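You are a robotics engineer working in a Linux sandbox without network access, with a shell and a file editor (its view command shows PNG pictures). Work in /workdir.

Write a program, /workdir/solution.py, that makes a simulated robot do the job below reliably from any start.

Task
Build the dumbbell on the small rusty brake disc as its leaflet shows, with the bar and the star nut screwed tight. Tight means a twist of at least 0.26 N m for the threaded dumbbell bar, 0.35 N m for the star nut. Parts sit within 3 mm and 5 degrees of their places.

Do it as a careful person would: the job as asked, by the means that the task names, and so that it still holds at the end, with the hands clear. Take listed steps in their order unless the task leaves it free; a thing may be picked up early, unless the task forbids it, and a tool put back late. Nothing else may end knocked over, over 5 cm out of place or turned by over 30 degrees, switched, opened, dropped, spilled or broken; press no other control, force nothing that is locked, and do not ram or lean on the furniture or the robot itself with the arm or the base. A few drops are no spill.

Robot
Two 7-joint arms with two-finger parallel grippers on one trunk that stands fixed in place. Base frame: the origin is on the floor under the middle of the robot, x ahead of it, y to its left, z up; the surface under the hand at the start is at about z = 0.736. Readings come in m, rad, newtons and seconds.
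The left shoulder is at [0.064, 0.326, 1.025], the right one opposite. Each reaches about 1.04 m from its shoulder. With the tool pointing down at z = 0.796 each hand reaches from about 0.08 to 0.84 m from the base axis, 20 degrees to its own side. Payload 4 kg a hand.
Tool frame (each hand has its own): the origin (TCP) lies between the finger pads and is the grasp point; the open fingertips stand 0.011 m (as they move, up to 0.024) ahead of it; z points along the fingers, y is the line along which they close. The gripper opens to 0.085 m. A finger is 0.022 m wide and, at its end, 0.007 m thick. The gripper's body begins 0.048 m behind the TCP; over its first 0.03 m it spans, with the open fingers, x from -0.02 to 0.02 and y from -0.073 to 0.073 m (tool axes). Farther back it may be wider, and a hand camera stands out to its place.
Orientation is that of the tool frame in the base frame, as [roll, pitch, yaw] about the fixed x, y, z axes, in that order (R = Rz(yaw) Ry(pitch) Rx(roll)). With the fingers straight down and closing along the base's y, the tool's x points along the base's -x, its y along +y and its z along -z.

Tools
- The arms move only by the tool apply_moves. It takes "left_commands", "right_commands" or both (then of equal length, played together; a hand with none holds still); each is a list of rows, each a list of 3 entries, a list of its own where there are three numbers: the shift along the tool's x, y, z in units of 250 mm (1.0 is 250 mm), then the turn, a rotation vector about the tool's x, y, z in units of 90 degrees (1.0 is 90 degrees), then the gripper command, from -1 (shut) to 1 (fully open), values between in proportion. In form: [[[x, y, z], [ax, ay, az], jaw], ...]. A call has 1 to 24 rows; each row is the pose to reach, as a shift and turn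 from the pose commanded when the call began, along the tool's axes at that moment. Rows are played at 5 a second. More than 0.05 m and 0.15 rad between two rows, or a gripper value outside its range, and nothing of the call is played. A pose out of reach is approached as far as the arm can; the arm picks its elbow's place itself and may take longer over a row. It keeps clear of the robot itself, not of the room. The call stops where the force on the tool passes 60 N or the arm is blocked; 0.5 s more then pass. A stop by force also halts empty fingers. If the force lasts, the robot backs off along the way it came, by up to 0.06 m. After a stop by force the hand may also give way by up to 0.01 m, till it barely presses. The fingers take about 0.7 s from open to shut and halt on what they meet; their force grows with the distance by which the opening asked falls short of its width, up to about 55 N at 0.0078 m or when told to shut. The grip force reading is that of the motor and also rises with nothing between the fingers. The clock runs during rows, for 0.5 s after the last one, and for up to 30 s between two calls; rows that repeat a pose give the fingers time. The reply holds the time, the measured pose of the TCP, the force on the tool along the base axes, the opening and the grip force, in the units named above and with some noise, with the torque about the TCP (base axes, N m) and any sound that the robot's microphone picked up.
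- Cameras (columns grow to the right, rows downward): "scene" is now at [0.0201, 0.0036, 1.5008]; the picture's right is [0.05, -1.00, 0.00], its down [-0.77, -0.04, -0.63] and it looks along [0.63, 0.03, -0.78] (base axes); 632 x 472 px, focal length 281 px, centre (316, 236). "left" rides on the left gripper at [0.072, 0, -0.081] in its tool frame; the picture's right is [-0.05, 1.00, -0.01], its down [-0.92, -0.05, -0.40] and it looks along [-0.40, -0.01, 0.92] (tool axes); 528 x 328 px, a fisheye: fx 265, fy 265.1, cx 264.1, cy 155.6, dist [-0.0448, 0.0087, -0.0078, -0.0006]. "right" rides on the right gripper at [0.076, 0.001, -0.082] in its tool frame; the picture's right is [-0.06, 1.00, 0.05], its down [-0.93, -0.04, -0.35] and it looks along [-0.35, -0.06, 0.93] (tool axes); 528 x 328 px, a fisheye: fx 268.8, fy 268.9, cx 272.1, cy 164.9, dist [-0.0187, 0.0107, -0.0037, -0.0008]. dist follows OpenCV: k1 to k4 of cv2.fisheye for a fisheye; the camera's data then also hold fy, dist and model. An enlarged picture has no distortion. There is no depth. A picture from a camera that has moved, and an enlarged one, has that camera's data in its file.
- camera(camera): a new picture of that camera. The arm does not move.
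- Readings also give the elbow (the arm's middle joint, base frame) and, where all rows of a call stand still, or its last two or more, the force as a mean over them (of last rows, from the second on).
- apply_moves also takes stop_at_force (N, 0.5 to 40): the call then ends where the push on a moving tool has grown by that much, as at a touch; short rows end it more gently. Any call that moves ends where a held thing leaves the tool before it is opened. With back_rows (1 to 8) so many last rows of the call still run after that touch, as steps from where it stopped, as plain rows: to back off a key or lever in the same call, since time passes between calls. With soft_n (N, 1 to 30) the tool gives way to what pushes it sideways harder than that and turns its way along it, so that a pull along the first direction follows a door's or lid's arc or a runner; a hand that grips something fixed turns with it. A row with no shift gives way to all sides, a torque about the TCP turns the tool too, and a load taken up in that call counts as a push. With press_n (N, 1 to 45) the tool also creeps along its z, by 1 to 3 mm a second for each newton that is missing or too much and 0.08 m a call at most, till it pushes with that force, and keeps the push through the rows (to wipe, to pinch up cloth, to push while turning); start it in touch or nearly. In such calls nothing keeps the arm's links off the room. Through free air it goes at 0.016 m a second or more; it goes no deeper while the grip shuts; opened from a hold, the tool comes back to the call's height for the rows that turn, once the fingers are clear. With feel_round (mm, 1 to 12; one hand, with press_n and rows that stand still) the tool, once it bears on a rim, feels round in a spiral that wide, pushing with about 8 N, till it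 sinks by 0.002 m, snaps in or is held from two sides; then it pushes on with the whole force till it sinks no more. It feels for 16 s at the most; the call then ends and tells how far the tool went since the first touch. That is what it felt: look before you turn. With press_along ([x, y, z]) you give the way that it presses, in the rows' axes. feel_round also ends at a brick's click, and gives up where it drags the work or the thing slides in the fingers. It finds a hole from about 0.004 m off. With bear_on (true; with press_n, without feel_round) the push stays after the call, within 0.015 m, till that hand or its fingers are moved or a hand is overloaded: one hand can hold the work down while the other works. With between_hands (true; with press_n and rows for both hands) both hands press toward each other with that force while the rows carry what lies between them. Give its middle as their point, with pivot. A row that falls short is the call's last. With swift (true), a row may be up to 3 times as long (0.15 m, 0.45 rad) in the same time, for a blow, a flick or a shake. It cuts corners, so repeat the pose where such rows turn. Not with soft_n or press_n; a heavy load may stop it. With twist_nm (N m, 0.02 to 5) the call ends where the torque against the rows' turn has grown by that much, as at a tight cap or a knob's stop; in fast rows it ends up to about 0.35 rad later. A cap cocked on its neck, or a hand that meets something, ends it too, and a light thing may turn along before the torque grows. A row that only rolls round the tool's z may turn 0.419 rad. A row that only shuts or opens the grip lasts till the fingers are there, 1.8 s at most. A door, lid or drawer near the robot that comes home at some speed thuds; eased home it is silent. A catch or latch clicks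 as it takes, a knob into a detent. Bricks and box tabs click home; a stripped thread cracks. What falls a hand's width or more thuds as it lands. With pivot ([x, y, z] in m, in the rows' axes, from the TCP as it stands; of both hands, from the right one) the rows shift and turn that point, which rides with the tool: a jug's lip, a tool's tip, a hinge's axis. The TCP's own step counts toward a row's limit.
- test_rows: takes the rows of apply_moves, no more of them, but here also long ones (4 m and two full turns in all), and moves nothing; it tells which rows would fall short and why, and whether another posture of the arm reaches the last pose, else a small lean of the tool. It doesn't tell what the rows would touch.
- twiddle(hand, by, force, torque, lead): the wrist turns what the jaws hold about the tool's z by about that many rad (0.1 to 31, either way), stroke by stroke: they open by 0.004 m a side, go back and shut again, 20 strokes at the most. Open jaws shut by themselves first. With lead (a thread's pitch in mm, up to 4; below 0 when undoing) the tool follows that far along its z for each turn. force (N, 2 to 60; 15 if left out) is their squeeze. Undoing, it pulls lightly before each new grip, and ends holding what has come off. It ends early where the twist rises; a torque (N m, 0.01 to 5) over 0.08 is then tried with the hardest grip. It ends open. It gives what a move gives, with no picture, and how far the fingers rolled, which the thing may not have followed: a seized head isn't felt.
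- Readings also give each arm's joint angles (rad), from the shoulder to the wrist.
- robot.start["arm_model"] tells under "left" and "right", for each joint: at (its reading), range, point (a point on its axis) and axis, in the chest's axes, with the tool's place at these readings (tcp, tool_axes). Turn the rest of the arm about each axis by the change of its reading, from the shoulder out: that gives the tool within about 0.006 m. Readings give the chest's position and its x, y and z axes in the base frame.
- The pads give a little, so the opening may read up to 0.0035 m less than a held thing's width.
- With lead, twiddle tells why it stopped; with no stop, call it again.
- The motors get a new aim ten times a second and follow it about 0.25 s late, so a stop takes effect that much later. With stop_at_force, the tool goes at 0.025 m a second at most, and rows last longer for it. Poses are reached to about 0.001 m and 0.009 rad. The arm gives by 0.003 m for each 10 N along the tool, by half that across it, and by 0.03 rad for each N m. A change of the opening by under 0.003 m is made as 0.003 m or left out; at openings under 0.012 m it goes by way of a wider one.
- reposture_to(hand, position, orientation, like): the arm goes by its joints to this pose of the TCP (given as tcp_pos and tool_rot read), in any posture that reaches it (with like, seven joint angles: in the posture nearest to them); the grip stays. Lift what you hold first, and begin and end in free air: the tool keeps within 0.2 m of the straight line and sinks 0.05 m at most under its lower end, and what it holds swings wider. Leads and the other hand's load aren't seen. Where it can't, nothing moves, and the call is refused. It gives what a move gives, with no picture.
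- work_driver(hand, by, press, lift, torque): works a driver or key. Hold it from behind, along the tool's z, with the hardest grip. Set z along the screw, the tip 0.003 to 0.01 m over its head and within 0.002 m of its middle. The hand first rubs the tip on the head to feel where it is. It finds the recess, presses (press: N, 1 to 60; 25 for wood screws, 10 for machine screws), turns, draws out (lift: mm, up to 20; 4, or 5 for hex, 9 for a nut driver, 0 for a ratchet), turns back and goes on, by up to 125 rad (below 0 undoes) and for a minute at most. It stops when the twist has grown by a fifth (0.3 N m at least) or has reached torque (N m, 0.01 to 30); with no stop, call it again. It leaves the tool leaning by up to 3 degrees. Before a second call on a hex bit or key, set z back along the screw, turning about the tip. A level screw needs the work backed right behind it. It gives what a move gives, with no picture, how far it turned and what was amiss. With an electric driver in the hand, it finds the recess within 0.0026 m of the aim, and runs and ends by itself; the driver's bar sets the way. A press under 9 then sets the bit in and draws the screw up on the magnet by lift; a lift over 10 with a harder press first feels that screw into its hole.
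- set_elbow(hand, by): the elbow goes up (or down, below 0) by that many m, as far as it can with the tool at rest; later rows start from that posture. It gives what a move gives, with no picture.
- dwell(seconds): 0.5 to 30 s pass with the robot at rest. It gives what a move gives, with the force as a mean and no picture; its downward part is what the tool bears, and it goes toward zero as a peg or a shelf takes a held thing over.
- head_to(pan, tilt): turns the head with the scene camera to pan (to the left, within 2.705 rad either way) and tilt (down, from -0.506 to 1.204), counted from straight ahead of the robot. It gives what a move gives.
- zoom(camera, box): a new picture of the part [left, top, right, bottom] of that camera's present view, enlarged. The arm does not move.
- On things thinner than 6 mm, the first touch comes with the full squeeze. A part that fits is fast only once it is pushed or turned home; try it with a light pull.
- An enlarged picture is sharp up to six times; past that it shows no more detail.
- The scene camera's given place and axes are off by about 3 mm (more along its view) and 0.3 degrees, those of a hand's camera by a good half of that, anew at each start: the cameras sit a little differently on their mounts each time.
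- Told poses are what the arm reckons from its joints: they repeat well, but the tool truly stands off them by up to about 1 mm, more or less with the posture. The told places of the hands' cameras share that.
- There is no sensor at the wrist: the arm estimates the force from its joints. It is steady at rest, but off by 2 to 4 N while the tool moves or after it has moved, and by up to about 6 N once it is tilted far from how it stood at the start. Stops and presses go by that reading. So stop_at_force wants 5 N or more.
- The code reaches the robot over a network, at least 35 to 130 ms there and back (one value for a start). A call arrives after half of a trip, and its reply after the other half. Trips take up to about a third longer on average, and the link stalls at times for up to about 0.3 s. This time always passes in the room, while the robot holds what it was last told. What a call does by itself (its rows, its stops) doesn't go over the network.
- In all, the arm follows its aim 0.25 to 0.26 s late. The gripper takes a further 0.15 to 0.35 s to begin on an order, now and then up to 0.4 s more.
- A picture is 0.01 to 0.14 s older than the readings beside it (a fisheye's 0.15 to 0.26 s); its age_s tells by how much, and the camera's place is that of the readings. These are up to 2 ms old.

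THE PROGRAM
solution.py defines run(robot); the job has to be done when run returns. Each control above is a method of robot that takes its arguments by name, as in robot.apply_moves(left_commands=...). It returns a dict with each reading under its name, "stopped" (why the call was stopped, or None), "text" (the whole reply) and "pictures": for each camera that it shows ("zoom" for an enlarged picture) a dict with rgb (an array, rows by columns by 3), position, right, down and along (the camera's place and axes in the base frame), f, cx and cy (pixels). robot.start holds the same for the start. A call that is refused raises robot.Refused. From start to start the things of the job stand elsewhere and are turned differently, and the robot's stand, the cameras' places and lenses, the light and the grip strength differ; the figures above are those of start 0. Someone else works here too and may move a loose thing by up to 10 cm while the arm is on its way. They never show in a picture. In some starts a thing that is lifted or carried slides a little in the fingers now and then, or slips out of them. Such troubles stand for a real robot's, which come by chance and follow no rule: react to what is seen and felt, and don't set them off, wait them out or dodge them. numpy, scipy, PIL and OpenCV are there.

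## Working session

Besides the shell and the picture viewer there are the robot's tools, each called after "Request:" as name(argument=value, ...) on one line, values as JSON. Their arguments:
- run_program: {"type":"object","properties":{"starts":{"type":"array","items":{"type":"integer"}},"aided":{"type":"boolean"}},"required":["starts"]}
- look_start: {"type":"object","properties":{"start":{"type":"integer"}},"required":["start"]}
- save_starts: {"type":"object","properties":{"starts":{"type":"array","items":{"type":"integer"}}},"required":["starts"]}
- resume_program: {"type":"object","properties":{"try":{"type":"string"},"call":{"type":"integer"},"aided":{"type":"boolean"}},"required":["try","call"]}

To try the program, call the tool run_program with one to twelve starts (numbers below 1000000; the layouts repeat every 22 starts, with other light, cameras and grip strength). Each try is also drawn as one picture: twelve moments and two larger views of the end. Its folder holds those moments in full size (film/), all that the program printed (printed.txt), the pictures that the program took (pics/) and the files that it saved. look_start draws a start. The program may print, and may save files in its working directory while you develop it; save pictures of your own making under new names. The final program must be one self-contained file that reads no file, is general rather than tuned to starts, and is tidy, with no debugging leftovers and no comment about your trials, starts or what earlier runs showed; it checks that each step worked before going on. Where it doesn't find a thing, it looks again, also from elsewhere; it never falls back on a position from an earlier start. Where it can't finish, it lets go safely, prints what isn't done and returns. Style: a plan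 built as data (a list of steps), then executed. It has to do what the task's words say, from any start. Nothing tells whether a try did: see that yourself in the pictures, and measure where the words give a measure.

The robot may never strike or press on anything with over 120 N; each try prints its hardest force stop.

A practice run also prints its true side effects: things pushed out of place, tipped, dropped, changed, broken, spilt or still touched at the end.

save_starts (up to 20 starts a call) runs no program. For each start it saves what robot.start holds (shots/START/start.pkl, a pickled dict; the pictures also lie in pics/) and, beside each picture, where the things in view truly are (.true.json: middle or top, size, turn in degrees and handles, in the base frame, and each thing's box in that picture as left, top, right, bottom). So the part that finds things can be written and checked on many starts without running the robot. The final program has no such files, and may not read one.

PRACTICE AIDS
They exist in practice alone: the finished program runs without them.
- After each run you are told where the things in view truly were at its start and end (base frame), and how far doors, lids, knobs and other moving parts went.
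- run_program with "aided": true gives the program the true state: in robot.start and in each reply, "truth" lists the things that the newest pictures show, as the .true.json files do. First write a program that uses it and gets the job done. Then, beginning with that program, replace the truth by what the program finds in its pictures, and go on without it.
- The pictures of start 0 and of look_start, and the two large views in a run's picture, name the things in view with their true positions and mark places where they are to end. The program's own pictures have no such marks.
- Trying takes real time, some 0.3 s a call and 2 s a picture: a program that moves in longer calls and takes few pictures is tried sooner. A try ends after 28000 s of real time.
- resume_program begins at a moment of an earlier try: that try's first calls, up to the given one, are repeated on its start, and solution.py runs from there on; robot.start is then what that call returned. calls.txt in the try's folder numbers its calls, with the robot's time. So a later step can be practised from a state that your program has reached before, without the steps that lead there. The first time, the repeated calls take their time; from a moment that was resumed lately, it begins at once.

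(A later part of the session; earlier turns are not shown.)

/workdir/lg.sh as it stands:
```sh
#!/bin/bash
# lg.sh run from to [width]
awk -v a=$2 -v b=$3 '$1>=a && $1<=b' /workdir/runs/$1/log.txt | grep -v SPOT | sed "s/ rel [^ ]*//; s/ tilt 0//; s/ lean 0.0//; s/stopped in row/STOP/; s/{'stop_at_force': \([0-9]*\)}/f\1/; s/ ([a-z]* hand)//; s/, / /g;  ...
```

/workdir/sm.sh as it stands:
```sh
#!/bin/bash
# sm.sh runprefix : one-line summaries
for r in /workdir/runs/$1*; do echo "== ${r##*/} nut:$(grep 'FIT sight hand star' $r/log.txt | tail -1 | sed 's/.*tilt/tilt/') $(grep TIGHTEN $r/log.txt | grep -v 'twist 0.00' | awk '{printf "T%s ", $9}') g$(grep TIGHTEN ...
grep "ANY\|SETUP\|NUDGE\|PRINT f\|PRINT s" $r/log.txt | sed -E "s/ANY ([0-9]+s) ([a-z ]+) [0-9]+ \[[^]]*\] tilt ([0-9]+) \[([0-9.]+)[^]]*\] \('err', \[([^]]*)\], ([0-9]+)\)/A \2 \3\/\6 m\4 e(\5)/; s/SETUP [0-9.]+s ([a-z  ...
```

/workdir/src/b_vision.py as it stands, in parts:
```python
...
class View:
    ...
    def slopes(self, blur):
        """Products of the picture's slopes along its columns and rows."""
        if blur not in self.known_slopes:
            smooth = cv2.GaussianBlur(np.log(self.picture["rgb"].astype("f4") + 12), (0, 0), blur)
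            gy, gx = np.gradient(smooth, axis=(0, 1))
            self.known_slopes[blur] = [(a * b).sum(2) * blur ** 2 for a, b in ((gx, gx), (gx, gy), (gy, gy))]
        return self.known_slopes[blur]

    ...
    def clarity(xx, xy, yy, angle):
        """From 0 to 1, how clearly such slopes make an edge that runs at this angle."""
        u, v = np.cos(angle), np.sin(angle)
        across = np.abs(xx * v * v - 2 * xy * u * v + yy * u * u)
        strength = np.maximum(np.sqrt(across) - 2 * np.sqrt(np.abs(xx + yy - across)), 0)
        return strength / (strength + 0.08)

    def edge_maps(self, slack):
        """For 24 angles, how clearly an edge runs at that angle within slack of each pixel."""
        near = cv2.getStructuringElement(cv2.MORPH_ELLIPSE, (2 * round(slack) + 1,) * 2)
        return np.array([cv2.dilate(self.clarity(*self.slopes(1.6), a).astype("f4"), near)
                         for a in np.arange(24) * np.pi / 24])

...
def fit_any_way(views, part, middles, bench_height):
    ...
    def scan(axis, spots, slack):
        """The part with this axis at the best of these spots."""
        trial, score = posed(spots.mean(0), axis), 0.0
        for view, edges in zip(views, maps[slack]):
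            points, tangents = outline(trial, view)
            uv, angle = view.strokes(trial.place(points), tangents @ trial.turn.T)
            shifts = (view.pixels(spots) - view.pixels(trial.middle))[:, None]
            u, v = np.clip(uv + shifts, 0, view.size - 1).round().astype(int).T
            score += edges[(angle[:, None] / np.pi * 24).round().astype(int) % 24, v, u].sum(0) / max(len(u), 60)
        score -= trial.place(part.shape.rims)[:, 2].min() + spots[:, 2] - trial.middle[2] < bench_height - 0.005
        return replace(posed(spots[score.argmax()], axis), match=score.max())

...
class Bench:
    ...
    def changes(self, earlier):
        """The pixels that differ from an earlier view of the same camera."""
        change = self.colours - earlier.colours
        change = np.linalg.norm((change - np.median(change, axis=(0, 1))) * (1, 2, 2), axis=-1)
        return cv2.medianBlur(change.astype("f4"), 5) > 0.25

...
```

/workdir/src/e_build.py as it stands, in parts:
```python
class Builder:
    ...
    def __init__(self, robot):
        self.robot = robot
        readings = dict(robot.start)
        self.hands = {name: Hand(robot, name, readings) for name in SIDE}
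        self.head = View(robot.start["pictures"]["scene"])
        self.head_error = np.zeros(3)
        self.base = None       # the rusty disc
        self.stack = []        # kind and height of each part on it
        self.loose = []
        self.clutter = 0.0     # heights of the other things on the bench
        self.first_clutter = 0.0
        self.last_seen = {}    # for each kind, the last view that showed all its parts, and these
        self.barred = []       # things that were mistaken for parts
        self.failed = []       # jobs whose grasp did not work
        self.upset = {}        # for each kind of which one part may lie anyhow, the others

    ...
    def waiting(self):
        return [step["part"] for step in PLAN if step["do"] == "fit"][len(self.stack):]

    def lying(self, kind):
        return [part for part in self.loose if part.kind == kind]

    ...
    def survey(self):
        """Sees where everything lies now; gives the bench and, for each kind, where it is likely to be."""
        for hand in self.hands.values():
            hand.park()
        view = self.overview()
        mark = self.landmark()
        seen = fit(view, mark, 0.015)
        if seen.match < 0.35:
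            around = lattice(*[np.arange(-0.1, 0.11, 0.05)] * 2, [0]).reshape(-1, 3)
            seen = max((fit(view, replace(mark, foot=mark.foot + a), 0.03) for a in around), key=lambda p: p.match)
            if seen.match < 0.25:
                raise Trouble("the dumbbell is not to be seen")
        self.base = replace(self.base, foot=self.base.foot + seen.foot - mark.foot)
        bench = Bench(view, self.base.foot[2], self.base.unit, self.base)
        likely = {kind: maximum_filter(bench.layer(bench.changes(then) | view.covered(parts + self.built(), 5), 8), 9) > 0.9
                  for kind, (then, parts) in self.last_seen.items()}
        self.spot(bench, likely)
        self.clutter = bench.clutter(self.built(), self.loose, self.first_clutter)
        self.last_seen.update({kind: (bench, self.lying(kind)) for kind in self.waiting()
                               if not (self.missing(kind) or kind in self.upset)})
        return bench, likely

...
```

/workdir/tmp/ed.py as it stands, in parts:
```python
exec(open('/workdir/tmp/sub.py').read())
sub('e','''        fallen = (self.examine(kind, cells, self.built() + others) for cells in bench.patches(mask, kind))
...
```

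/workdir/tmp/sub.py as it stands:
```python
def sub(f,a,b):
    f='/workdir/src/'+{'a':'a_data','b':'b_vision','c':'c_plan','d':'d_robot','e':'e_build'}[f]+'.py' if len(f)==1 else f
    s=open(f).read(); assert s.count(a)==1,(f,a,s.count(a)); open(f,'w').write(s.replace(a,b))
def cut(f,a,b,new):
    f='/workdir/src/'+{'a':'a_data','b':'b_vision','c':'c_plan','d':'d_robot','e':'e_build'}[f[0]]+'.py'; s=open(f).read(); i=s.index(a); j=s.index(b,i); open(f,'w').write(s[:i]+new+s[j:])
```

Request:
run_program(starts=[66,67,68,69,70,71,72,73,74,75,76,77], aided=true)

```text
start 66: the program ran to its end; ended at 831 s after 427 calls; force stops 0; side effects: none; picture: runs/023_start66/film.png
truly, at the start (base frame, m): rusty dumbbell disc middle [0.542, 0.055, 0.752], turned -78.0 degrees; timing sprocket middle [0.454, -0.088, 0.748], turned -90.0 degrees; hand guard middle [0.608, -0.125, 0.742], turned -83.0 degrees; dumbbell grip middle [0.743, 0.052, 0.791], turned -135.0 degrees; hand guard middle [0.455, -0.279, 0.742], turned -58.0 degrees; timing sprocket middle [0.425, -0.199, 0.748], turned -64.0 degrees; grey dumbbell disc middle [0.48, 0.278, 0.762], turned -119.0 degrees; thick brass washer middle [0.705, -0.238, 0.741], turned -68.0 degrees; threaded dumbbell bar middle [0.706, 0.248, 0.891], turned 31.0 degrees; star nut middle [0.735, 0.349, 0.746], turned -105.0 degrees; bar block middle [0.706, 0.248, 0.752], turned -85.0 degrees; white spacer middle [0.455, 0.492, 0.74], turned -69.0 degrees
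truly, at the end (base frame, m): rusty dumbbell disc middle [0.544, 0.058, 0.752], turned -81.0 degrees; timing sprocket middle [0.544, 0.057, 0.933], turned -89.0 degrees; hand guard middle [0.543, 0.058, 0.914], turned -71.0 degrees; dumbbell grip middle [0.544, 0.058, 0.853], turned -144.0 degrees; hand guard middle [0.544, 0.058, 0.792], turned -33.0 degrees; timing sprocket middle [0.544, 0.058, 0.773], turned -80.0 degrees; grey dumbbell disc middle [0.544, 0.058, 0.962], turned -133.0 degrees; thick brass washer middle [0.543, 0.058, 0.993], turned -138.0 degrees; threaded dumbbell bar middle [0.544, 0.058, 0.879], turned 137.0 degrees; star nut middle [0.544, 0.058, 1.009], turned -7.0 degrees; white spacer middle [0.455, 0.492, 0.74], turned -69.0 degrees; black heat shield middle [0.637, -0.548, 0.756], turned -85.0 degrees; white spacer middle [0.442, 0.57, 0.74], turned -110.0 degrees; white gas diffuser middle [0.686, -0.544, 0.759], turned -85.0 degrees
The dumbbell is built, with the bar and the star nut tight.

start 67: the program ran to its end; ended at 1217 s after 597 calls; force stops 0; side effects: none; picture: runs/023_start67/film.png
truly, at the start (base frame, m): rusty dumbbell disc middle [0.568, 0.025, 0.756], turned -92.0 degrees; timing sprocket middle [0.4, -0.057, 0.753], turned -143.0 degrees; hand guard middle [0.713, -0.19, 0.748], turned -93.0 degrees; dumbbell grip middle [0.609, -0.109, 0.791], turned -116.0 degrees; hand guard middle [0.621, -0.262, 0.748], turned -75.0 degrees; timing sprocket middle [0.488, -0.235, 0.753], turned -104.0 degrees; grey dumbbell disc middle [0.534, 0.241, 0.766], turned -96.0 degrees; thick brass washer middle [0.511, -0.332, 0.747], turned -57.0 degrees; threaded dumbbell bar middle [0.722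, 0.135, 0.879], turned -159.0 degrees; star nut middle [0.753, 0.275, 0.752], turned -91.0 degrees; white spacer middle [0.504, 0.449, 0.747], turned -81.0 degrees; bar block middle [0.722, 0.135, 0.756], turned -122.0 degrees; black pulley wheel middle [0.589, 0.48, 0.752], turned -107.0 degrees; long steel sleeve middle [0.687, 0.465, 0.761], turned -120.0 degrees; white spacer middle [0.543, 0.545, 0.747], turned -61.0 degrees
truly, at the end (base frame, m): rusty dumbbell disc middle [0.571, 0.025, 0.756], turned -95.0 degrees; timing sprocket middle [0.571, 0.026, 0.775], turned 172.0 degrees; hand guard middle [0.571, 0.025, 0.9], turned -64.0 degrees; dumbbell grip middle [0.571, 0.025, 0.846], turned -105.0 degrees; hand guard middle [0.572, 0.026, 0.791], turned -57.0 degrees; timing sprocket middle [0.571, 0.025, 0.916], turned -102.0 degrees; grey dumbbell disc middle [0.571, 0.025, 0.942], turned -112.0 degrees; thick brass washer middle [0.571, 0.025, 0.969], turned -35.0 degrees; threaded dumbbell bar middle [0.571, 0.025, 0.869], turned -33.0 degrees; star nut middle [0.571, 0.025, 0.983], turned -45.0 degrees; white spacer middle [0.504, 0.449, 0.747], turned -81.0 degrees; black pulley wheel middle [0.589, 0.48, 0.752], turned -107.0 degrees; white spacer middle [0.543, 0.545, 0.747], turned -61.0 degrees
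fit sprocket: the right hand did not get there (stopped in row 5 (right hand): the held thing left the tool; the commanded pose is now the measured one)
fit guard: the right hand did not get there (stopped in row 8 (right hand): the held thing left the tool; the commanded pose is now the measured one)
fit grey disc: the grey disc is not where it was expected
fit grey disc: the left hand did not get there (stopped in row 6 (left hand): the held thing left the tool; the commanded pose is now the measured one)
fit grey disc: the left hand did not get there (stopped in row 5 (left hand): the held thing left the tool; the commanded pose is now the measured one)
The dumbbell is built, with the bar and the star nut tight.

start 68: the program ran to its end; ended at 940 s after 490 calls; force stops 0; side effects: none; picture: runs/023_start68/film.png
truly, at the start (base frame, m): rusty dumbbell disc middle [0.51, 0.062, 0.756], turned -90.0 degrees; timing sprocket middle [0.478, -0.074, 0.753], turned -89.0 degrees; hand guard middle [0.69, -0.075, 0.747], turned -93.0 degrees; dumbbell grip middle [0.587, -0.115, 0.795], turned -98.0 degrees; hand guard middle [0.686, -0.226, 0.747], turned -84.0 degrees; timing sprocket middle [0.363, -0.063, 0.753], turned -100.0 degrees; grey dumbbell disc middle [0.454, 0.302, 0.767], turned -118.0 degrees; thick brass washer middle [0.59, -0.192, 0.745], turned -96.0 degrees; threaded dumbbell bar middle [0.666, 0.23, 0.894], turned 51.0 degrees; star nut middle [0.609, 0.377, 0.751], turned -98.0 degrees; bar block middle [0.666, 0.23, 0.756], turned -126.0 degrees
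truly, at the end (base frame, m): rusty dumbbell disc middle [0.51, 0.063, 0.756], turned -90.0 degrees; timing sprocket middle [0.51, 0.064, 0.777], turned -85.0 degrees; hand guard middle [0.51, 0.064, 0.917], turned -78.0 degrees; dumbbell grip middle [0.51, 0.064, 0.856], turned -80.0 degrees; hand guard middle [0.51, 0.064, 0.796], turned -38.0 degrees; timing sprocket middle [0.51, 0.064, 0.936], turned -115.0 degrees; grey dumbbell disc middle [0.51, 0.064, 0.965], turned -137.0 degrees; thick brass washer middle [0.51, 0.064, 0.995], turned -86.0 degrees; threaded dumbbell bar middle [0.51, 0.063, 0.882], turned 34.0 degrees; star nut middle [0.51, 0.063, 1.01], turned 58.0 degrees; white spacer middle [0.444, 0.495, 0.745], turned -119.0 degrees; long steel sleeve middle [0.577, 0.489, 0.76], turned -41.0 degrees; red insulator middle [0.62, -0.58, 0.761], turned -123.0 degrees
fit sprocket: the right hand did not get there (stopped in row 4 (right hand): the held thing left the tool; the commanded pose is now the measured one)
fit guard: the guard is not where it was expected
The dumbbell is built, with the bar and the star nut tight.

start 69: the program ran to its end; ended at 845 s after 423 calls; force stops 0; side effects: none; picture: runs/023_start69/film.png
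truly, at the start (base frame, m): rusty dumbbell disc middle [0.564, 0.028, 0.755], turned -95.0 degrees; timing sprocket middle [0.514, -0.124, 0.752], turned -71.0 degrees; hand guard middle [0.712, -0.137, 0.746], turned -92.0 degrees; dumbbell grip middle [0.72, -0.022, 0.796], turned -46.0 degrees; hand guard middle [0.702, -0.284, 0.746], turned -101.0 degrees; timing sprocket middle [0.431, -0.108, 0.752], turned -65.0 degrees; grey dumbbell disc middle [0.503, 0.265, 0.766], turned -92.0 degrees; thick brass washer middle [0.485, -0.224, 0.744], turned -117.0 degrees; threaded dumbbell bar middle [0.718, 0.127, 0.898], turned 50.0 degrees; star nut middle [0.711, 0.315, 0.75], turned -89.0 degrees
truly, at the end (base frame, m): rusty dumbbell disc middle [0.568, 0.031, 0.755], turned -97.0 degrees; timing sprocket middle [0.568, 0.03, 0.942], turned -60.0 degrees; hand guard middle [0.569, 0.031, 0.796], turned -68.0 degrees; dumbbell grip middle [0.568, 0.031, 0.86], turned -35.0 degrees; hand guard middle [0.569, 0.031, 0.923], turned -131.0 degrees; timing sprocket middle [0.568, 0.03, 0.777], turned -73.0 degrees; grey dumbbell disc middle [0.568, 0.031, 0.972], turned -104.0 degrees; thick brass washer middle [0.569, 0.031, 1.004], turned -105.0 degrees; threaded dumbbell bar middle [0.568, 0.031, 0.887], turned -11.0 degrees; star nut middle [0.568, 0.031, 1.02], turned 101.0 degrees; white spacer middle [0.524, 0.478, 0.744], turned -108.0 degrees; white spacer middle [0.498, 0.519, 0.744], turned -77.0 degrees; black heat shield middle [0.572, -0.59, 0.76], turned -90.0 degrees; white gas diffuser middle [0.621, -0.59, 0.762], turned -90.0 degrees
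The dumbbell is built, with the bar and the star nut tight.

start 70: the program did not end by itself; ended at 740 s after 403 calls; force stops 0; side effects: the hand isn't clear of db nut; picture: runs/023_start70/film.png
truly, at the start (base frame, m): rusty dumbbell disc middle [0.566, 0.038, 0.756], turned -62.0 degrees; timing sprocket middle [0.545, -0.123, 0.753], turned -73.0 degrees; hand guard middle [0.738, -0.121, 0.748], turned -98.0 degrees; dumbbell grip middle [0.684, -0.092, 0.791], turned -81.0 degrees; hand guard middle [0.754, -0.234, 0.748], turned -78.0 degrees; timing sprocket middle [0.532, -0.212, 0.753], turned -92.0 degrees; grey dumbbell disc middle [0.533, 0.218, 0.765], turned -87.0 degrees; thick brass washer middle [0.444, -0.197, 0.746], turned -95.0 degrees; threaded dumbbell bar middle [0.767, 0.059, 0.88], turned -72.0 degrees; star nut middle [0.582, 0.378, 0.751], turned -87.0 degrees
truly, at the end (base frame, m): rusty dumbbell disc middle [0.568, 0.04, 0.756], turned -63.0 degrees; timing sprocket middle [0.568, 0.04, 0.918], turned -68.0 degrees; hand guard middle [0.568, 0.04, 0.901], turned -81.0 degrees; dumbbell grip middle [0.567, 0.039, 0.847], turned -70.0 degrees; hand guard middle [0.568, 0.04, 0.792], turned 3.0 degrees; timing sprocket middle [0.568, 0.04, 0.775], turned -118.0 degrees; grey dumbbell disc middle [0.568, 0.039, 0.944], turned -92.0 degrees; thick brass washer middle [0.567, 0.04, 0.972], turned -86.0 degrees; threaded dumbbell bar middle [0.568, 0.04, 0.87], turned 6.0 degrees; star nut middle [0.568, 0.04, 0.995], turned -104.0 degrees; bar block middle [0.764, 0.059, 0.756], turned -58.0 degrees; dumbbell leaflet middle [0.94, 0.076, 0.883], turned -81.0 degrees
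fit guard: the right hand did not get there (stopped in row 7 (right hand): the held thing left the tool; the commanded pose is now the measured one)
fit grey disc: the grey disc is not where it was expected

start 71: the program ran to its end; ended at 809 s after 405 calls; force stops 0; side effects: none; picture: runs/023_start71/film.png
truly, at the start (base frame, m): rusty dumbbell disc middle [0.546, 0.034, 0.756], turned -88.0 degrees; timing sprocket middle [0.496, -0.114, 0.753], turned -83.0 degrees; hand guard middle [0.673, -0.162, 0.747], turned -118.0 degrees; dumbbell grip middle [0.681, -0.048, 0.793], turned -81.0 degrees; hand guard middle [0.583, -0.316, 0.747], turned -71.0 degrees; timing sprocket middle [0.411, -0.174, 0.753], turned -40.0 degrees; grey dumbbell disc middle [0.452, 0.236, 0.766], turned -120.0 degrees; thick brass washer middle [0.476, -0.279, 0.745], turned -61.0 degrees; threaded dumbbell bar middle [0.72, 0.082, 0.888], turned 14.0 degrees; star nut middle [0.67, 0.245, 0.751], turned -75.0 degrees
truly, at the end (base frame, m): rusty dumbbell disc middle [0.548, 0.035, 0.756], turned -91.0 degrees; timing sprocket middle [0.548, 0.036, 0.928], turned -68.0 degrees; hand guard middle [0.549, 0.035, 0.794], turned -93.0 degrees; dumbbell grip middle [0.548, 0.035, 0.852], turned -68.0 degrees; hand guard middle [0.548, 0.035, 0.91], turned -70.0 degrees; timing sprocket middle [0.548, 0.035, 0.776], turned -46.0 degrees; grey dumbbell disc middle [0.548, 0.035, 0.956], turned -131.0 degrees; thick brass washer middle [0.548, 0.035, 0.986], turned -48.0 degrees; threaded dumbbell bar middle [0.548, 0.035, 0.877], turned -163.0 degrees; star nut middle [0.548, 0.035, 1.0], turned 167.0 degrees; white spacer middle [0.461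, 0.531, 0.745], turned -146.0 degrees; white gas diffuser middle [0.575, -0.581, 0.764], turned -89.0 degrees; black heat shield middle [0.526, -0.582, 0.761], turned -89.0 degrees; gas nozzle middle [0.625, -0.63, 0.794], turned -89.0 degrees; white spacer middle [0.531, 0.525, 0.745], turned -43.0 degrees; brass thumb nut middle [0.482, 0.575, 0.748], turned -36.0 degrees
The dumbbell is built, with the bar and the star nut tight.

start 72: the program ran to its end; ended at 907 s after 480 calls; force stops 0; side effects: none; picture: runs/023_start72/film.png
truly, at the start (base frame, m): rusty dumbbell disc middle [0.513, 0.021, 0.759], turned -78.0 degrees; timing sprocket middle [0.486, -0.143, 0.756], turned -91.0 degrees; hand guard middle [0.704, -0.177, 0.75], turned -127.0 degrees; dumbbell grip middle [0.602, -0.114, 0.797], turned -130.0 degrees; hand guard middle [0.573, -0.27, 0.75], turned -110.0 degrees; timing sprocket middle [0.439, -0.233, 0.756], turned -83.0 degrees; grey dumbbell disc middle [0.503, 0.252, 0.769], turned -77.0 degrees; thick brass washer middle [0.393, -0.178, 0.748], turned -88.0 degrees; threaded dumbbell bar middle [0.73, 0.053, 0.892], turned 61.0 degrees; star nut middle [0.719, 0.209, 0.754], turned -79.0 degrees
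truly, at the end (base frame, m): rusty dumbbell disc middle [0.515, 0.022, 0.759], turned -81.0 degrees; timing sprocket middle [0.516, 0.021, 0.933], turned -81.0 degrees; hand guard middle [0.515, 0.022, 0.915], turned -107.0 degrees; dumbbell grip middle [0.515, 0.022, 0.856], turned -118.0 degrees; hand guard middle [0.515, 0.022, 0.797], turned -56.0 degrees; timing sprocket middle [0.515, 0.021, 0.779], turned -99.0 degrees; grey dumbbell disc middle [0.515, 0.022, 0.962], turned -95.0 degrees; thick brass washer middle [0.515, 0.022, 0.991], turned -86.0 degrees; threaded dumbbell bar middle [0.515, 0.022, 0.881], turned 88.0 degrees; star nut middle [0.515, 0.022, 1.006], turned -131.0 degrees; white spacer middle [0.488, 0.472, 0.748], turned -66.0 degrees; black heat shield middle [0.56, -0.585, 0.764], turned -101.0 degrees; white gas diffuser middle [0.606, -0.595, 0.766], turned -100.0 degrees; white spacer middle [0.519, 0.548, 0.748], turned -141.0 degrees
fit washer: the right hand did not get there (stopped in row 5 (right hand): the held thing left the tool; the commanded pose is now the measured one)
The dumbbell is built, with the bar and the star nut tight.

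start 73: the program ran to its end; ended at 895 s after 427 calls; force stops 0; side effects: none; picture: runs/023_start73/film.png
truly, at the start (base frame, m): rusty dumbbell disc middle [0.593, -0.045, 0.762], turned -79.0 degrees; timing sprocket middle [0.438, -0.025, 0.759], turned -87.0 degrees; hand guard middle [0.583, -0.222, 0.753], turned -100.0 degrees; dumbbell grip middle [0.486, -0.138, 0.797], turned -110.0 degrees; hand guard middle [0.688, -0.296, 0.753], turned -73.0 degrees; timing sprocket middle [0.469, -0.23, 0.759], turned -125.0 degrees; grey dumbbell disc middle [0.524, 0.163, 0.771], turned -116.0 degrees; thick brass washer middle [0.486, -0.343, 0.752], turned -96.0 degrees; threaded dumbbell bar middle [0.679, 0.179, 0.888], turned -69.0 degrees; star nut middle [0.773, 0.271, 0.757], turned -66.0 degrees; bar block middle [0.679, 0.179, 0.762], turned -103.0 degrees; white spacer middle [0.507, 0.441, 0.751], turned -106.0 degrees
truly, at the end (base frame, m): rusty dumbbell disc middle [0.589, -0.047, 0.762], turned -89.0 degrees; timing sprocket middle [0.59, -0.047, 0.926], turned -89.0 degrees; hand guard middle [0.589, -0.047, 0.798], turned -56.0 degrees; dumbbell grip middle [0.59, -0.046, 0.853], turned -113.0 degrees; timing sprocket middle [0.589, -0.046, 0.781], turned -82.0 degrees; grey dumbbell disc middle [0.589, -0.047, 0.953], turned -131.0 degrees; thick brass washer middle [0.589, -0.047, 0.981], turned -92.0 degrees; threaded dumbbell bar middle [0.589, -0.047, 0.877], turned -55.0 degrees; star nut middle [0.589, -0.047, 0.994], turned 157.0 degrees; white spacer middle [0.507, 0.441, 0.751], turned -106.0 degrees; black pulley wheel middle [0.625, 0.443, 0.757], turned -147.0 degrees; white spacer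 middle [0.55, 0.542, 0.751], turned -123.0 degrees; long steel sleeve middle [0.754, 0.393, 0.767], turned -66.0 degrees; brass thumb nut middle [0.548, 0.597, 0.754], turned -102.0 degrees
The dumbbell is built, with the bar and the star nut tight.

start 74: the program ran to its end; ended at 865 s after 453 calls; force stops 0; side effects: none; picture: runs/023_start74/film.png
truly, at the start (base frame, m): rusty dumbbell disc middle [0.505, 0.002, 0.754], turned -103.0 degrees; timing sprocket middle [0.499, -0.172, 0.751], turned -98.0 degrees; hand guard middle [0.673, -0.213, 0.745], turned -83.0 degrees; dumbbell grip middle [0.671, -0.094, 0.789], turned -79.0 degrees; hand guard middle [0.576, -0.272, 0.745], turned -101.0 degrees; timing sprocket middle [0.432, -0.223, 0.751], turned -114.0 degrees; grey dumbbell disc middle [0.528, 0.183, 0.763], turned -90.0 degrees; thick brass washer middle [0.543, -0.333, 0.744], turned -73.0 degrees; threaded dumbbell bar middle [0.705, 0.115, 0.88], turned 37.0 degrees; star nut middle [0.758, 0.286, 0.749], turned -140.0 degrees
truly, at the end (base frame, m): rusty dumbbell disc middle [0.507, 0.004, 0.754], turned -103.0 degrees; timing sprocket middle [0.507, 0.005, 0.918], turned -74.0 degrees; hand guard middle [0.507, 0.005, 0.901], turned -60.0 degrees; dumbbell grip middle [0.507, 0.005, 0.845], turned -66.0 degrees; hand guard middle [0.507, 0.005, 0.79], turned -78.0 degrees; timing sprocket middle [0.507, 0.004, 0.773], turned -100.0 degrees; grey dumbbell disc middle [0.507, 0.004, 0.945], turned -99.0 degrees; thick brass washer middle [0.507, 0.005, 0.973], turned -29.0 degrees; threaded dumbbell bar middle [0.507, 0.004, 0.869], turned -176.0 degrees; star nut middle [0.507, 0.004, 0.987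], turned 135.0 degrees; white spacer middle [0.493, 0.439, 0.744], turned -140.0 degrees; long steel sleeve middle [0.606, 0.402, 0.758], turned -138.0 degrees; white spacer middle [0.531, 0.53, 0.744], turned -85.0 degrees
fit grey disc: the grey disc is not where it was expected
The dumbbell is built, with the bar and the star nut tight.

start 75: the program ran to its end; ended at 830 s after 427 calls; force stops 0; side effects: none; picture: runs/023_start75/film.png
truly, at the start (base frame, m): rusty dumbbell disc middle [0.587, -0.012, 0.745], turned -76.0 degrees; timing sprocket middle [0.469, -0.151, 0.743], turned -104.0 degrees; hand guard middle [0.78, -0.219, 0.737], turned -59.0 degrees; dumbbell grip middle [0.71, -0.178, 0.782], turned -80.0 degrees; hand guard middle [0.646, -0.268, 0.737], turned -58.0 degrees; timing sprocket middle [0.557, -0.173, 0.743], turned -96.0 degrees; grey dumbbell disc middle [0.468, 0.179, 0.755], turned -71.0 degrees; thick brass washer middle [0.698, -0.385, 0.735], turned -53.0 degrees; threaded dumbbell bar middle [0.76, -0.019, 0.873], turned 151.0 degrees; star nut middle [0.659, 0.249, 0.741], turned -70.0 degrees; white spacer middle [0.464, 0.356, 0.736], turned -93.0 degrees; bar block middle [0.76, -0.019, 0.745], turned -77.0 degrees; long steel sleeve middle [0.61, 0.397, 0.751], turned -45.0 degrees; black pulley wheel middle [0.535, 0.415, 0.74], turned -50.0 degrees; white spacer middle [0.432, 0.441, 0.736], turned -41.0 degrees
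truly, at the end (base frame, m): rusty dumbbell disc middle [0.585, -0.014, 0.745], turned -81.0 degrees; timing sprocket middle [0.585, -0.014, 0.765], turned -125.0 degrees; hand guard middle [0.585, -0.013, 0.895], turned -32.0 degrees; dumbbell grip middle [0.586, -0.013, 0.839], turned -62.0 degrees; hand guard middle [0.586, -0.014, 0.782], turned -31.0 degrees; timing sprocket middle [0.585, -0.013, 0.912], turned -77.0 degrees; grey dumbbell disc middle [0.585, -0.013, 0.939], turned -78.0 degrees; thick brass washer middle [0.585, -0.013, 0.968], turned -83.0 degrees; threaded dumbbell bar middle [0.585, -0.014, 0.863], turned -77.0 degrees; star nut middle [0.585, -0.014, 0.982], turned -149.0 degrees; long steel sleeve middle [0.61, 0.397, 0.751], turned -45.0 degrees; black pulley wheel middle [0.535, 0.415, 0.74], turned -50.0 degrees; white spacer middle [0.464, 0.356, 0.736], turned -93.0 degrees; white spacer middle [0.432, 0.441, 0.736], turned -41.0 degrees; yellow cheek plate middle [0.603, 0.563, 0.748], turned -70.0 degrees
The dumbbell is built, with the bar and the star nut tight.

start 76: the program ran to its end; ended at 907 s after 455 calls; force stops 0; side effects: none; picture: runs/023_start76/film.png
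truly, at the start (base frame, m): rusty dumbbell disc middle [0.535, 0.071, 0.746], turned -94.0 degrees; timing sprocket middle [0.649, 0.377, 0.743], turned -88.0 degrees; hand guard middle [0.658, -0.143, 0.737], turned -103.0 degrees; dumbbell grip middle [0.612, -0.101, 0.783], turned -77.0 degrees; hand guard middle [0.659, -0.269, 0.737], turned -50.0 degrees; timing sprocket middle [0.387, -0.145, 0.743], turned -90.0 degrees; grey dumbbell disc middle [0.505, 0.257, 0.756], turned -64.0 degrees; thick brass washer middle [0.475, -0.225, 0.735], turned -92.0 degrees; threaded dumbbell bar middle [0.647, 0.239, 0.877], turned 10.0 degrees; star nut middle [0.406, -0.023, 0.741], turned -55.0 degrees; bar block middle [0.647, 0.239, 0.746], turned -97.0 degrees; white spacer middle [0.421, 0.514, 0.735], turned -147.0 degrees; white spacer middle [0.425, 0.565, 0.735], turned -42.0 degrees; long steel sleeve middle [0.636, 0.544, 0.751], turned -126.0 degrees; black pulley wheel middle [0.536, 0.576, 0.741], turned -62.0 degrees
truly, at the end (base frame, m): rusty dumbbell disc middle [0.536, 0.076, 0.746], turned -95.0 degrees; timing sprocket middle [0.535, 0.076, 0.917], turned -123.0 degrees; hand guard middle [0.535, 0.076, 0.899], turned -75.0 degrees; dumbbell grip middle [0.535, 0.076, 0.841], turned -60.0 degrees; hand guard middle [0.536, 0.077, 0.784], turned 38.0 degrees; timing sprocket middle [0.536, 0.077, 0.766], turned -112.0 degrees; grey dumbbell disc middle [0.535, 0.076, 0.945], turned -73.0 degrees; thick brass washer middle [0.535, 0.076, 0.974], turned -81.0 degrees; threaded dumbbell bar middle [0.536, 0.076, 0.866], turned -124.0 degrees; star nut middle [0.536, 0.076, 0.988], turned 21.0 degrees; white spacer middle [0.421, 0.514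, 0.735], turned -147.0 degrees; black heat shield middle [0.616, -0.554, 0.751], turned -83.0 degrees
The dumbbell is built, with the bar and the star nut tight.

start 77: the program ran to its end; ended at 1136 s after 547 calls; force stops 0; side effects: none; picture: runs/023_start77/film.png
truly, at the start (base frame, m): rusty dumbbell disc middle [0.558, 0.022, 0.75], turned -89.0 degrees; timing sprocket middle [0.526, -0.141, 0.747], turned -90.0 degrees; hand guard middle [0.637, -0.17, 0.74], turned -117.0 degrees; dumbbell grip middle [0.727, -0.001, 0.789], turned -84.0 degrees; hand guard middle [0.725, -0.274, 0.74], turned -90.0 degrees; timing sprocket middle [0.425, -0.135, 0.747], turned -98.0 degrees; grey dumbbell disc middle [0.542, 0.23, 0.76], turned -76.0 degrees; thick brass washer middle [0.553, -0.303, 0.739], turned -68.0 degrees; threaded dumbbell bar middle [0.755, 0.107, 0.89], turned -24.0 degrees; star nut middle [0.766, 0.339, 0.744], turned -96.0 degrees; white spacer middle [0.53, 0.468, 0.738], turned -100.0 degrees; black pulley wheel middle [0.622, 0.456, 0.743], turned -113.0 degrees; bar block middle [0.755, 0.107, 0.75], turned -126.0 degrees
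truly, at the end (base frame, m): rusty dumbbell disc middle [0.56, 0.02, 0.75], turned -93.0 degrees; timing sprocket middle [0.56, 0.02, 0.933], turned -80.0 degrees; hand guard middle [0.561, 0.02, 0.914], turned -66.0 degrees; dumbbell grip middle [0.56, 0.02, 0.852], turned -72.0 degrees; hand guard middle [0.56, 0.02, 0.79], turned -1.0 degrees; timing sprocket middle [0.561, 0.02, 0.771], turned -91.0 degrees; grey dumbbell disc middle [0.559, 0.02, 0.963], turned -90.0 degrees; thick brass washer middle [0.56, 0.02, 0.994], turned -56.0 degrees; threaded dumbbell bar middle [0.56, 0.02, 0.879], turned 111.0 degrees; star nut middle [0.56, 0.02, 1.009], turned 46.0 degrees; white spacer middle [0.53, 0.468, 0.738], turned -100.0 degrees; black heat shield middle [0.563, -0.584, 0.755], turned -91.0 degrees; white gas diffuser middle [0.613, -0.585, 0.758], turned -91.0 degrees
fit sprocket: the right hand did not get there (stopped in row 8 (right hand): the held thing left the tool; the commanded pose is now the measured one)
fit guard: the right hand did not get there (stopped in row 4 (right hand): the held thing left the tool; the commanded pose is now the measured one)
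fit washer: the fingers did not close on the washer
The dumbbell is built, with the bar and the star nut tight.
```

```bash
cd /workdir; ls runs/023_start70; cat runs/023_start70/printed.txt; tail -5 runs/023_start70/calls.txt | cut -c1-300; ./lg.sh 023_start70 392 410 170
```

```text
calls.txt
film
film.png
log.txt
pics
printed.txt
solution.py
fit guard: the right hand did not get there (stopped in row 7 (right hand): the held thing left the tool; the commanded pose is now the measured one)
fit grey disc: the grey disc is not where it was expected
399 727.1 s zoom
400 728.8 s apply_moves
401 730.6 s apply_moves
402 738.1 s apply_moves
403 739.9 s zoom
392 mv l 717.3 2 f10 [0.5811 0.3776 0.7637] 0.106 F [0.1 0.7 2.0] Mz 0.07 w 0.0728 0.0 
393 mv l 719.4 2 [0.5809 0.3779 0.7636] 0.106 F [-0.4 0.5 2.0] Mz 0.05 w 0.0544 40.2 
394 mv l 721.6 8 [0.5595 0.2997 0.9007] 0.075 F [0.8 0.8 0.7] Mz -0.14 w 0.0544 40.6 
395 mv l 723.8 8 [0.5637 0.2137 1.0434] -0.033 F [0.4 0.4 -0.1] Mz 0.14 w 0.0544 39.7 
396 mv l 725.2 4 [0.5667 0.0972 1.0447] -0.157 F [-1.1 0.8 -0.7] Mz -0.08 w 0.0544 40.8 
397 mv l 726.6 4 [0.5676 0.0392 1.0444] -0.229 F [0.6 2.1 0.3] Mz 0.0 w 0.0544 41.0 
398 FIT check_unmoved head grey disc m 0.45 moved [0.0 0.1 0.0] err [0.7 1.4 -0.0] yaw -92.0
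398 FIT check_unmoved head grey disc m 0.45 moved [0.0 0.1 0.0] err [0.6 1.4 -0.0] yaw -92.0
399 FIT in_hand hand star nut m 0.65 moved [-0.9 0.3 -2.4] lean 0.2 err [-0.8 0.4 -0.8] yaw -103.0
399 FIT in_hand hand star nut m 0.65 moved [-0.3 0.1 -0.2] lean 0.2 err [-1.1 0.5 -1.1] yaw -103.0
400 mv l 728.8 3 [0.5684 0.0394 1.0367] -0.227 F [-0.8 1.3 0.6] Mz 0.14 w 0.0544 40.2 
401 mv l 730.6 1 f10 [0.5675 0.0399 1.0092] -0.235 F [-1.2 3.2 7.1] Mz 0.1 w 0.0544 40.4 
401 LOWERED star nut [0.7 0.7 0.8]
402 mv l 738.1 2 [0.5675 0.04 1.0092] -0.235 F [-0.4 1.6 2.2] Mz 0.08 w 0.0724 0.0 
```

```bash
cd /workdir && ./sm.sh 023 | cut -c1-600; ls -la runs/023_*/data.pkl
```

```text
== 023_start66 nut:tilt 0 yaw -8.0 T0.64 T0.54  g36.2

== 023_start67 nut:tilt 0 yaw -45.0 T0.45 T0.33 T0.61  g80.1
144 SLIP sprocket|156 A sprocket 1/0 m0.53 e(1 -0 -1)|270 SLIP guard|282 A guard 2/0 m0.58 e(2 -0 -1)|355 grey disc: the grey disc is not where it was expected|378 SLIP grey disc|388 A grey disc 1/0 m0.59 e(0 0 -0)|411 SLIP grey disc|421 A grey disc 1/0 m0.59 e(0 -0 -0)|
== 023_start68 nut:tilt 0 yaw 58.0 T0.52 T0.58  g85.4
136 SLIP sprocket|148 A sprocket 2/0 m0.48 e(-0 1 -1)|197 guard: the guard is not where it was expected|
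== 023_start69 nut:tilt 0 yaw 101.0 T0.64 T0.61  g82.7

== 023_start70 nut:tilt 0 yaw -87.0 T0.40  g40.6
233 SLIP guard|247 A guard 2/0 m0.56 e(-0 -1 -1)|322 grey disc: the grey disc is not where it was expected|
== 023_start71 nut:tilt 0 yaw 167.0 T0.65 T0.63  g71.9

== 023_start72 nut:tilt 0 yaw -131.0 T0.53 T0.67  g50.9
322 SLIP washer|332 A washer 1/0 m0.58 e(-0 -0 -2)|
== 023_start73 nut:tilt 0 yaw 157.0 T0.56 T0.55  g69.9

== 023_start74 nut:tilt 0 yaw 135.0 T0.44 T0.29 T0.67  g65.1
291 grey disc: the grey disc is not where it was expected|
== 023_start75 nut:tilt 0 yaw -149.0 T0.60 T0.27 T0.59  g63.3

== 023_start76 nut:tilt 0 yaw 21.0 T0.54 T0.59  g64.7

== 023_start77 nut:tilt 0 yaw 46.0 T0.64 T0.55  g71.5
148 SLIP sprocket|160 A sprocket 1/0 m0.53 e(0 0 -1)|216 SLIP guard|227 A guard 3/0 m0.53 e(0 -0 0)|405 washer: the fingers did not close on the washer|
-rw-r--r-- 1 agent agent 54199620 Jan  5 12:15 runs/023_start66/data.pkl
-rw-r--r-- 1 agent agent 85097883 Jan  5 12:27 runs/023_start67/data.pkl
-rw-r--r-- 1 agent agent 64911372 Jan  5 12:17 runs/023_start68/data.pkl
-rw-r--r-- 1 agent agent 53832900 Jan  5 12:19 runs/023_start69/data.pkl
-rw-r--r-- 1 agent agent 53563396 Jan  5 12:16 runs/023_start71/data.pkl
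-rw-r--r-- 1 agent agent 59717895 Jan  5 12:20 runs/023_start72/data.pkl
-rw-r--r-- 1 agent agent 54246281 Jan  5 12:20 runs/023_start73/data.pkl
-rw-r--r-- 1 agent agent 59611102 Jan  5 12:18 runs/023_start74/data.pkl
-rw-r--r-- 1 agent agent 54336806 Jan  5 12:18 runs/023_start75/data.pkl
-rw-r--r-- 1 agent agent 53918365 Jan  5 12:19 runs/023_start76/data.pkl
-rw-r--r-- 1 agent agent 72134018 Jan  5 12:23 runs/023_start77/data.pkl
```

```bash
cd /workdir; free -m; cat /sys/fs/cgroup/memory.max /sys/fs/cgroup/memory.peak /sys/fs/cgroup/memory.events 2>&1; cat /sys/fs/cgroup/memory/memory.limit_in_bytes /sys/fs/cgroup/memory/memory.max_usage_in_bytes /sys/fs/cgroup/memory/memory.oom_control 2>&1; dmesg 2>&1 | tail -8; df -h /workdir | tail -1; du -sh runs; ls -la --time-style=full-iso runs/023_start70/log.txt
```

```text
               total        used        free      shared  buff/cache   available
Mem:            3984         309        3724          13         149        3675
Swap:              0           0           0
cat: /sys/fs/cgroup/memory.max: No such file or directory
cat: /sys/fs/cgroup/memory.peak: No such file or directory
cat: /sys/fs/cgroup/memory.events: No such file or directory
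9223372036854771712
4002537472
oom_kill_disable 0
under_oom 0
oom_kill 0
bash: line 327: dmesg: command not found
/dev/vda        252G  7.5G   74G  10% /
6.0G	runs
-rw-r--r-- 1 agent agent 64943 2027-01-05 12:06:17.576433309 +0000 runs/023_start70/log.txt
```

```bash
cd /workdir && python - <<'E'
exec(open('tmp/sub.py').read())
sub('b',"[(a * b).sum(2) * blur ** 2 for a, b in","[(a * b).sum(2) * float(blur) ** 2 for a, b in")
sub('b','''        """For 24 angles, how clearly an edge runs at that angle within slack of each pixel."""''','''        """For 24 angles, how clearly (0 to 255) an edge runs at that angle within slack of each pixel."""''')
sub('b','''cv2.dilate(self.clarity(*self.slopes(1.6), a).astype("f4"), near)''','''cv2.dilate((255 * self.clarity(*self.slopes(1.6), a)).astype("u1"), near)''')
sub('b','''            score += edges[(angle[:, None] / np.pi * 24).round().astype(int) % 24, v, u].sum(0) / max(len(u), 60)
''','''            along = (angle[:, None] / np.pi * 24).round().astype(int) % 24
            score += edges[along, v, u].sum(0) / (255 * max(len(u), 60))
''')
sub('b','''        """The pixels that differ from an earlier view of the same camera."""
        change = self.colours - earlier.colours
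''','''        """The pixels whose colours differ from earlier ones of the same camera."""
        change = self.colours - earlier
''')
sub('e',"self.last_seen = {}    # for each kind, the last view that showed all its parts, and these","self.last_seen = {}    # for each kind, the colours of the last view with all its parts, and these")
sub('e',"{kind: (bench, self.lying(kind)) for kind","{kind: (bench.colours, self.lying(kind)) for kind")
sub('e',"for kind, (then, parts) in self.last_seen.items()}","for kind, (then, parts) in self.last_seen.items() if kind in self.waiting()}")
E
python tmp/mem.py
./lg.sh 023_start77 385 440 150 | grep -v " mv [lr] [0-9.]* [4-8] "
```

```text
imports 99
data 178
bench kept 10 peak 31 0.1s
find kept 11 peak 44 1.9s
dict_keys([np.float64(1.0), np.float64(1.1)])
rusty kept 0 peak 50 2.5s
fit kept 0 peak 41 0.4s
any kept 0 peak 51 7.0s
250 275
385 FIT from_head head grey disc m 0.59 moved [2.4 -0.4 0.0] err [1.4 0.8 0.3] yaw -88.0
388 FIT sight hand grey disc m 0.56 moved [1.2 -1.3 0.0] err [0.2 -0.0 0.3] yaw -88.0
392 FIT sight hand washer m 0.79 moved [1.3 -0.2 0.0] err [0.4 0.2 -0.1] yaw -68.0
393 mv r 795.7 3 [0.554 -0.3025 0.8043] 1.044 F [1.1 0.6 0.1] Mz 0.14 w 0.0687 0.0 
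394 JUMP thick brass washer [[0.553 -0.303 0.739]] -> [0.507 -0.371 0.739] hand 0.08
394 mv r 798.5 2 f10 [0.553 -0.3029 0.7555] 1.054 F [1.0 1.6 1.8] Mz 0.06 w 0.0687 0.0 
395 mv r 799.9 3 [0.5542 -0.303 0.7551] 1.046 F [-0.2 1.1 -0.5] Mz 0.32 w 0.0687 0.0 
396 mv r 801.9 2 [0.5544 -0.3028 0.7575] 1.047 F [0.4 1.7 7.3] Mz 0.16 w 0.0 60.7 
397 mv r 804.3 2 [0.5545 -0.3031 0.7571] 1.045 F [1.3 0.4 0.4] Mz 0.29 w 0.0692 0.1 
405 FIT survey head grey disc m 0.53 moved [-0.1 -0.3 0.0] err [-1.1 1.0 0.3] yaw -88.0
405 PRINT fit washer: the fingers did not close on the washer
407 FIT survey head grey disc m 0.53 moved [0.0 0.2 0.0] err [-1.1 1.2 0.3] yaw -88.0
407 JOB 0.5s washer right [504.4 -371.3 733.9] heading 0.17 0.5 upright to [555.3 20.1]
408 FIT from_head head grey disc m 0.58 moved [2.5 -0.4 0.0] err [1.4 0.8 0.3] yaw -88.0
411 FIT sight hand grey disc m 0.48 moved [1.4 -1.2 0.0] err [0.3 0.1 0.3] yaw -88.0
414 mv r 835.8 3 [0.5021 -0.3719 0.8835] 0.177 F [1.7 2.8 -0.8] Mz -0.08 w 0.0692 0.0 
416 FIT sight hand washer m 0.58 moved [2.4 0.8 0.0] err [-0.2 0.5 -0.1] yaw -67.0
417 mv r 839.2 3 [0.5039 -0.3713 0.8074] 0.182 F [2.6 1.0 0.7] Mz -0.01 w 0.0692 0.1 
418 mv r 842.2 2 f10 [0.504 -0.3706 0.7576] 0.171 F [2.3 0.2 -0.6] Mz -0.12 w 0.0692 0.0 
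419 mv r 844.7 2 [0.5043 -0.3704 0.7577] 0.173 F [2.2 1.1 1.3] Mz -0.06 w 0.0491 73.2 
424 FIT check_unmoved head grey disc m 0.58 moved [-0.0 -0.1 0.0] err [1.4 0.7 0.3] yaw -88.0
424 FIT check_unmoved head grey disc m 0.58 moved [-0.0 -0.1 0.0] err [1.4 0.7 0.3] yaw -88.0
425 FIT in_hand hand washer m 0.61 moved [0.1 0.1 -0.1] lean 0.5 err [0.3 -0.1 0.2] yaw -54.0
425 FIT in_hand hand washer m 0.61 moved [0.0 0.0 0.1] lean 0.2 err [0.3 -0.0 0.3] yaw -54.0
426 mv r 856.5 3 [0.557 0.0192 1.0611] 0.401 F [-0.1 0.5 -3.3] Mz 0.04 w 0.0491 73.3 
427 mv r 859.5 2 f10 [0.5575 0.0199 1.0129] 0.401 F [1.3 0.6 5.2] Mz -0.04 w 0.0491 73.3 
428 mv r 860.5 1 f12 [0.5575 0.0198 1.0129] 0.4 F [2.1 1.2 10.1] Mz -0.07 w 0.0491 73.4 
428 LOWERED washer [0.6 0.7 -0.2]
429 mv r 862.5 2 [0.5575 0.0196 1.0129] 0.4 F [2.2 1.8 -0.7] Mz -0.06 w 0.0692 0.0 
430 FIT sight hand washer m 0.68 moved [0.7 0.5 0.2] err [0.0 0.5 0.5] yaw -54.0
435 FIT survey head grey disc m 0.45 moved [1.1 -1.5 0.0] err [0.0 -0.3 0.3] yaw -88.0
435 JOB 2.6s star nut left [765.6 339.5 733.9] heading -0.10 0.5 upright to [557.3 20.3]
436 mv l 876.3 2 [0.4197 0.3902 1.15] 0.001 F [0.6 0.1 -1.0] Mz 0.18 w 0.0797 0.0 
437 FIT from_head head grey disc m 0.42 moved [1.4 1.2 0.0] err [1.5 0.9 0.3] yaw -88.0
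440 FIT sight hand washer m 0.71 moved [0.8 0.6 0.0] err [-0.2 0.3 0.3] yaw -54.0
```

```bash
cd /workdir && ./lg.sh 023_start68 180 212 150 | grep -v " mv "; echo; grep -h "TIGHTEN\|WOUND" runs/023_start{67,70,74,75,73}/log.txt | grep -v "twist 0.00"
```

```text
182 FIT from_head head rim m 0.64 moved [0.9 0.2 0.0] err [-1.4 2.1 0.0] yaw -90.0
185 FIT sight hand bar tip m 0.45 moved [1.9 -1.4 0.0] err [-0.4 0.5 0.2] yaw 34.0
188 JUMP hand guard [[0.686 -0.078 0.747] [0.686 -0.226 0.747]] -> [0.651 -0.106 0.747] hand 0.08
189 FIT sight hand guard m 0.03 moved [-10.8 -2.8 0.0] err [26.5 31.0 0.0] yaw -93.0
190 FIT sight hand guard m 0.02 moved [-6.2 5.0 0.0] err [31.1 38.8 0.0] yaw -93.0
197 FIT survey head rim m 0.65 moved [-0.0 -0.0 0.0] err [-2.4 1.9 0.0] yaw -90.0
197 PRINT fit guard: the guard is not where it was expected
199 FIT survey head rim m 0.65 moved [-0.1 -0.1 0.0] err [-2.4 1.9 0.0] yaw -90.0
199 JOB 0.7s guard right [684.4 -223.0 741.0] heading 0.35 0.98 slanted to [504.7 57.9]
202 FIT from_head head rim m 0.64 moved [0.9 0.2 0.0] err [-1.5 2.0 0.0] yaw -90.0
205 FIT sight hand bar tip m 0.45 moved [3.1 -1.4 0.0] err [0.6 0.4 0.2] yaw 34.0
209 FIT sight hand guard m 0.51 moved [1.9 -2.1 0.0] err [0.3 0.9 0.0] yaw -84.0

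108 TIGHTEN 0.8 idle 0.16 angle 0.50 twist 0.45 rel -94.0/61.0/302.0 grip 82.8
110 WOUND bar rel -95.0/62.0/302.0
574 TIGHTEN 0.5117957457879756 idle 0.12 angle 0.55 twist 0.33 rel -95.0/62.0/10.0 grip 79.1
586 TIGHTEN 0.8 idle 0.11 angle 0.40 twist 0.61 rel -95.0/61.0/349.0 grip 80.1
588 WOUND star nut rel -95.0/62.0/348.0
105 TIGHTEN 0.8 idle 0.06 angle 0.35 twist 0.40 rel -63.0/69.0/267.0 grip 40.6
107 WOUND bar rel -63.0/69.0/267.0
116 TIGHTEN 0.8 idle 0.11 angle 0.65 twist 0.44 rel -104.0/288.0/36.0 grip 67.2
118 WOUND bar rel -104.0/288.0/36.0
403 TIGHTEN 0.5017595470419627 idle -0.10 angle 0.55 twist 0.29 rel -104.0/288.0/102.0 grip 66.0
442 TIGHTEN 0.8 idle 0.04 angle 0.20 twist 0.67 rel -103.0/287.0/311.0 grip 65.1
444 WOUND star nut rel -103.0/287.0/311.0
109 TIGHTEN 0.8 idle -0.02 angle 0.35 twist 0.60 rel -81.0/4.0/7.0 grip 65.6
111 WOUND bar rel -81.0/4.0/7.0
376 TIGHTEN 0.49778732934056613 idle -0.17 angle 0.50 twist 0.27 rel -81.0/4.0/101.0 grip 64.4
416 TIGHTEN 0.8 idle -0.05 angle 0.30 twist 0.59 rel -81.0/4.0/288.0 grip 63.3
418 WOUND star nut rel -81.0/4.0/288.0
98 TIGHTEN 0.8 idle -0.02 angle 0.15 twist 0.56 rel -89.0/34.0/349.0 grip 71.4
100 WOUND bar rel -89.0/34.0/349.0
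416 TIGHTEN 0.8 idle -0.02 angle 0.70 twist 0.55 rel -89.0/34.0/212.0 grip 69.9
418 WOUND star nut rel -89.0/34.0/212.0
```

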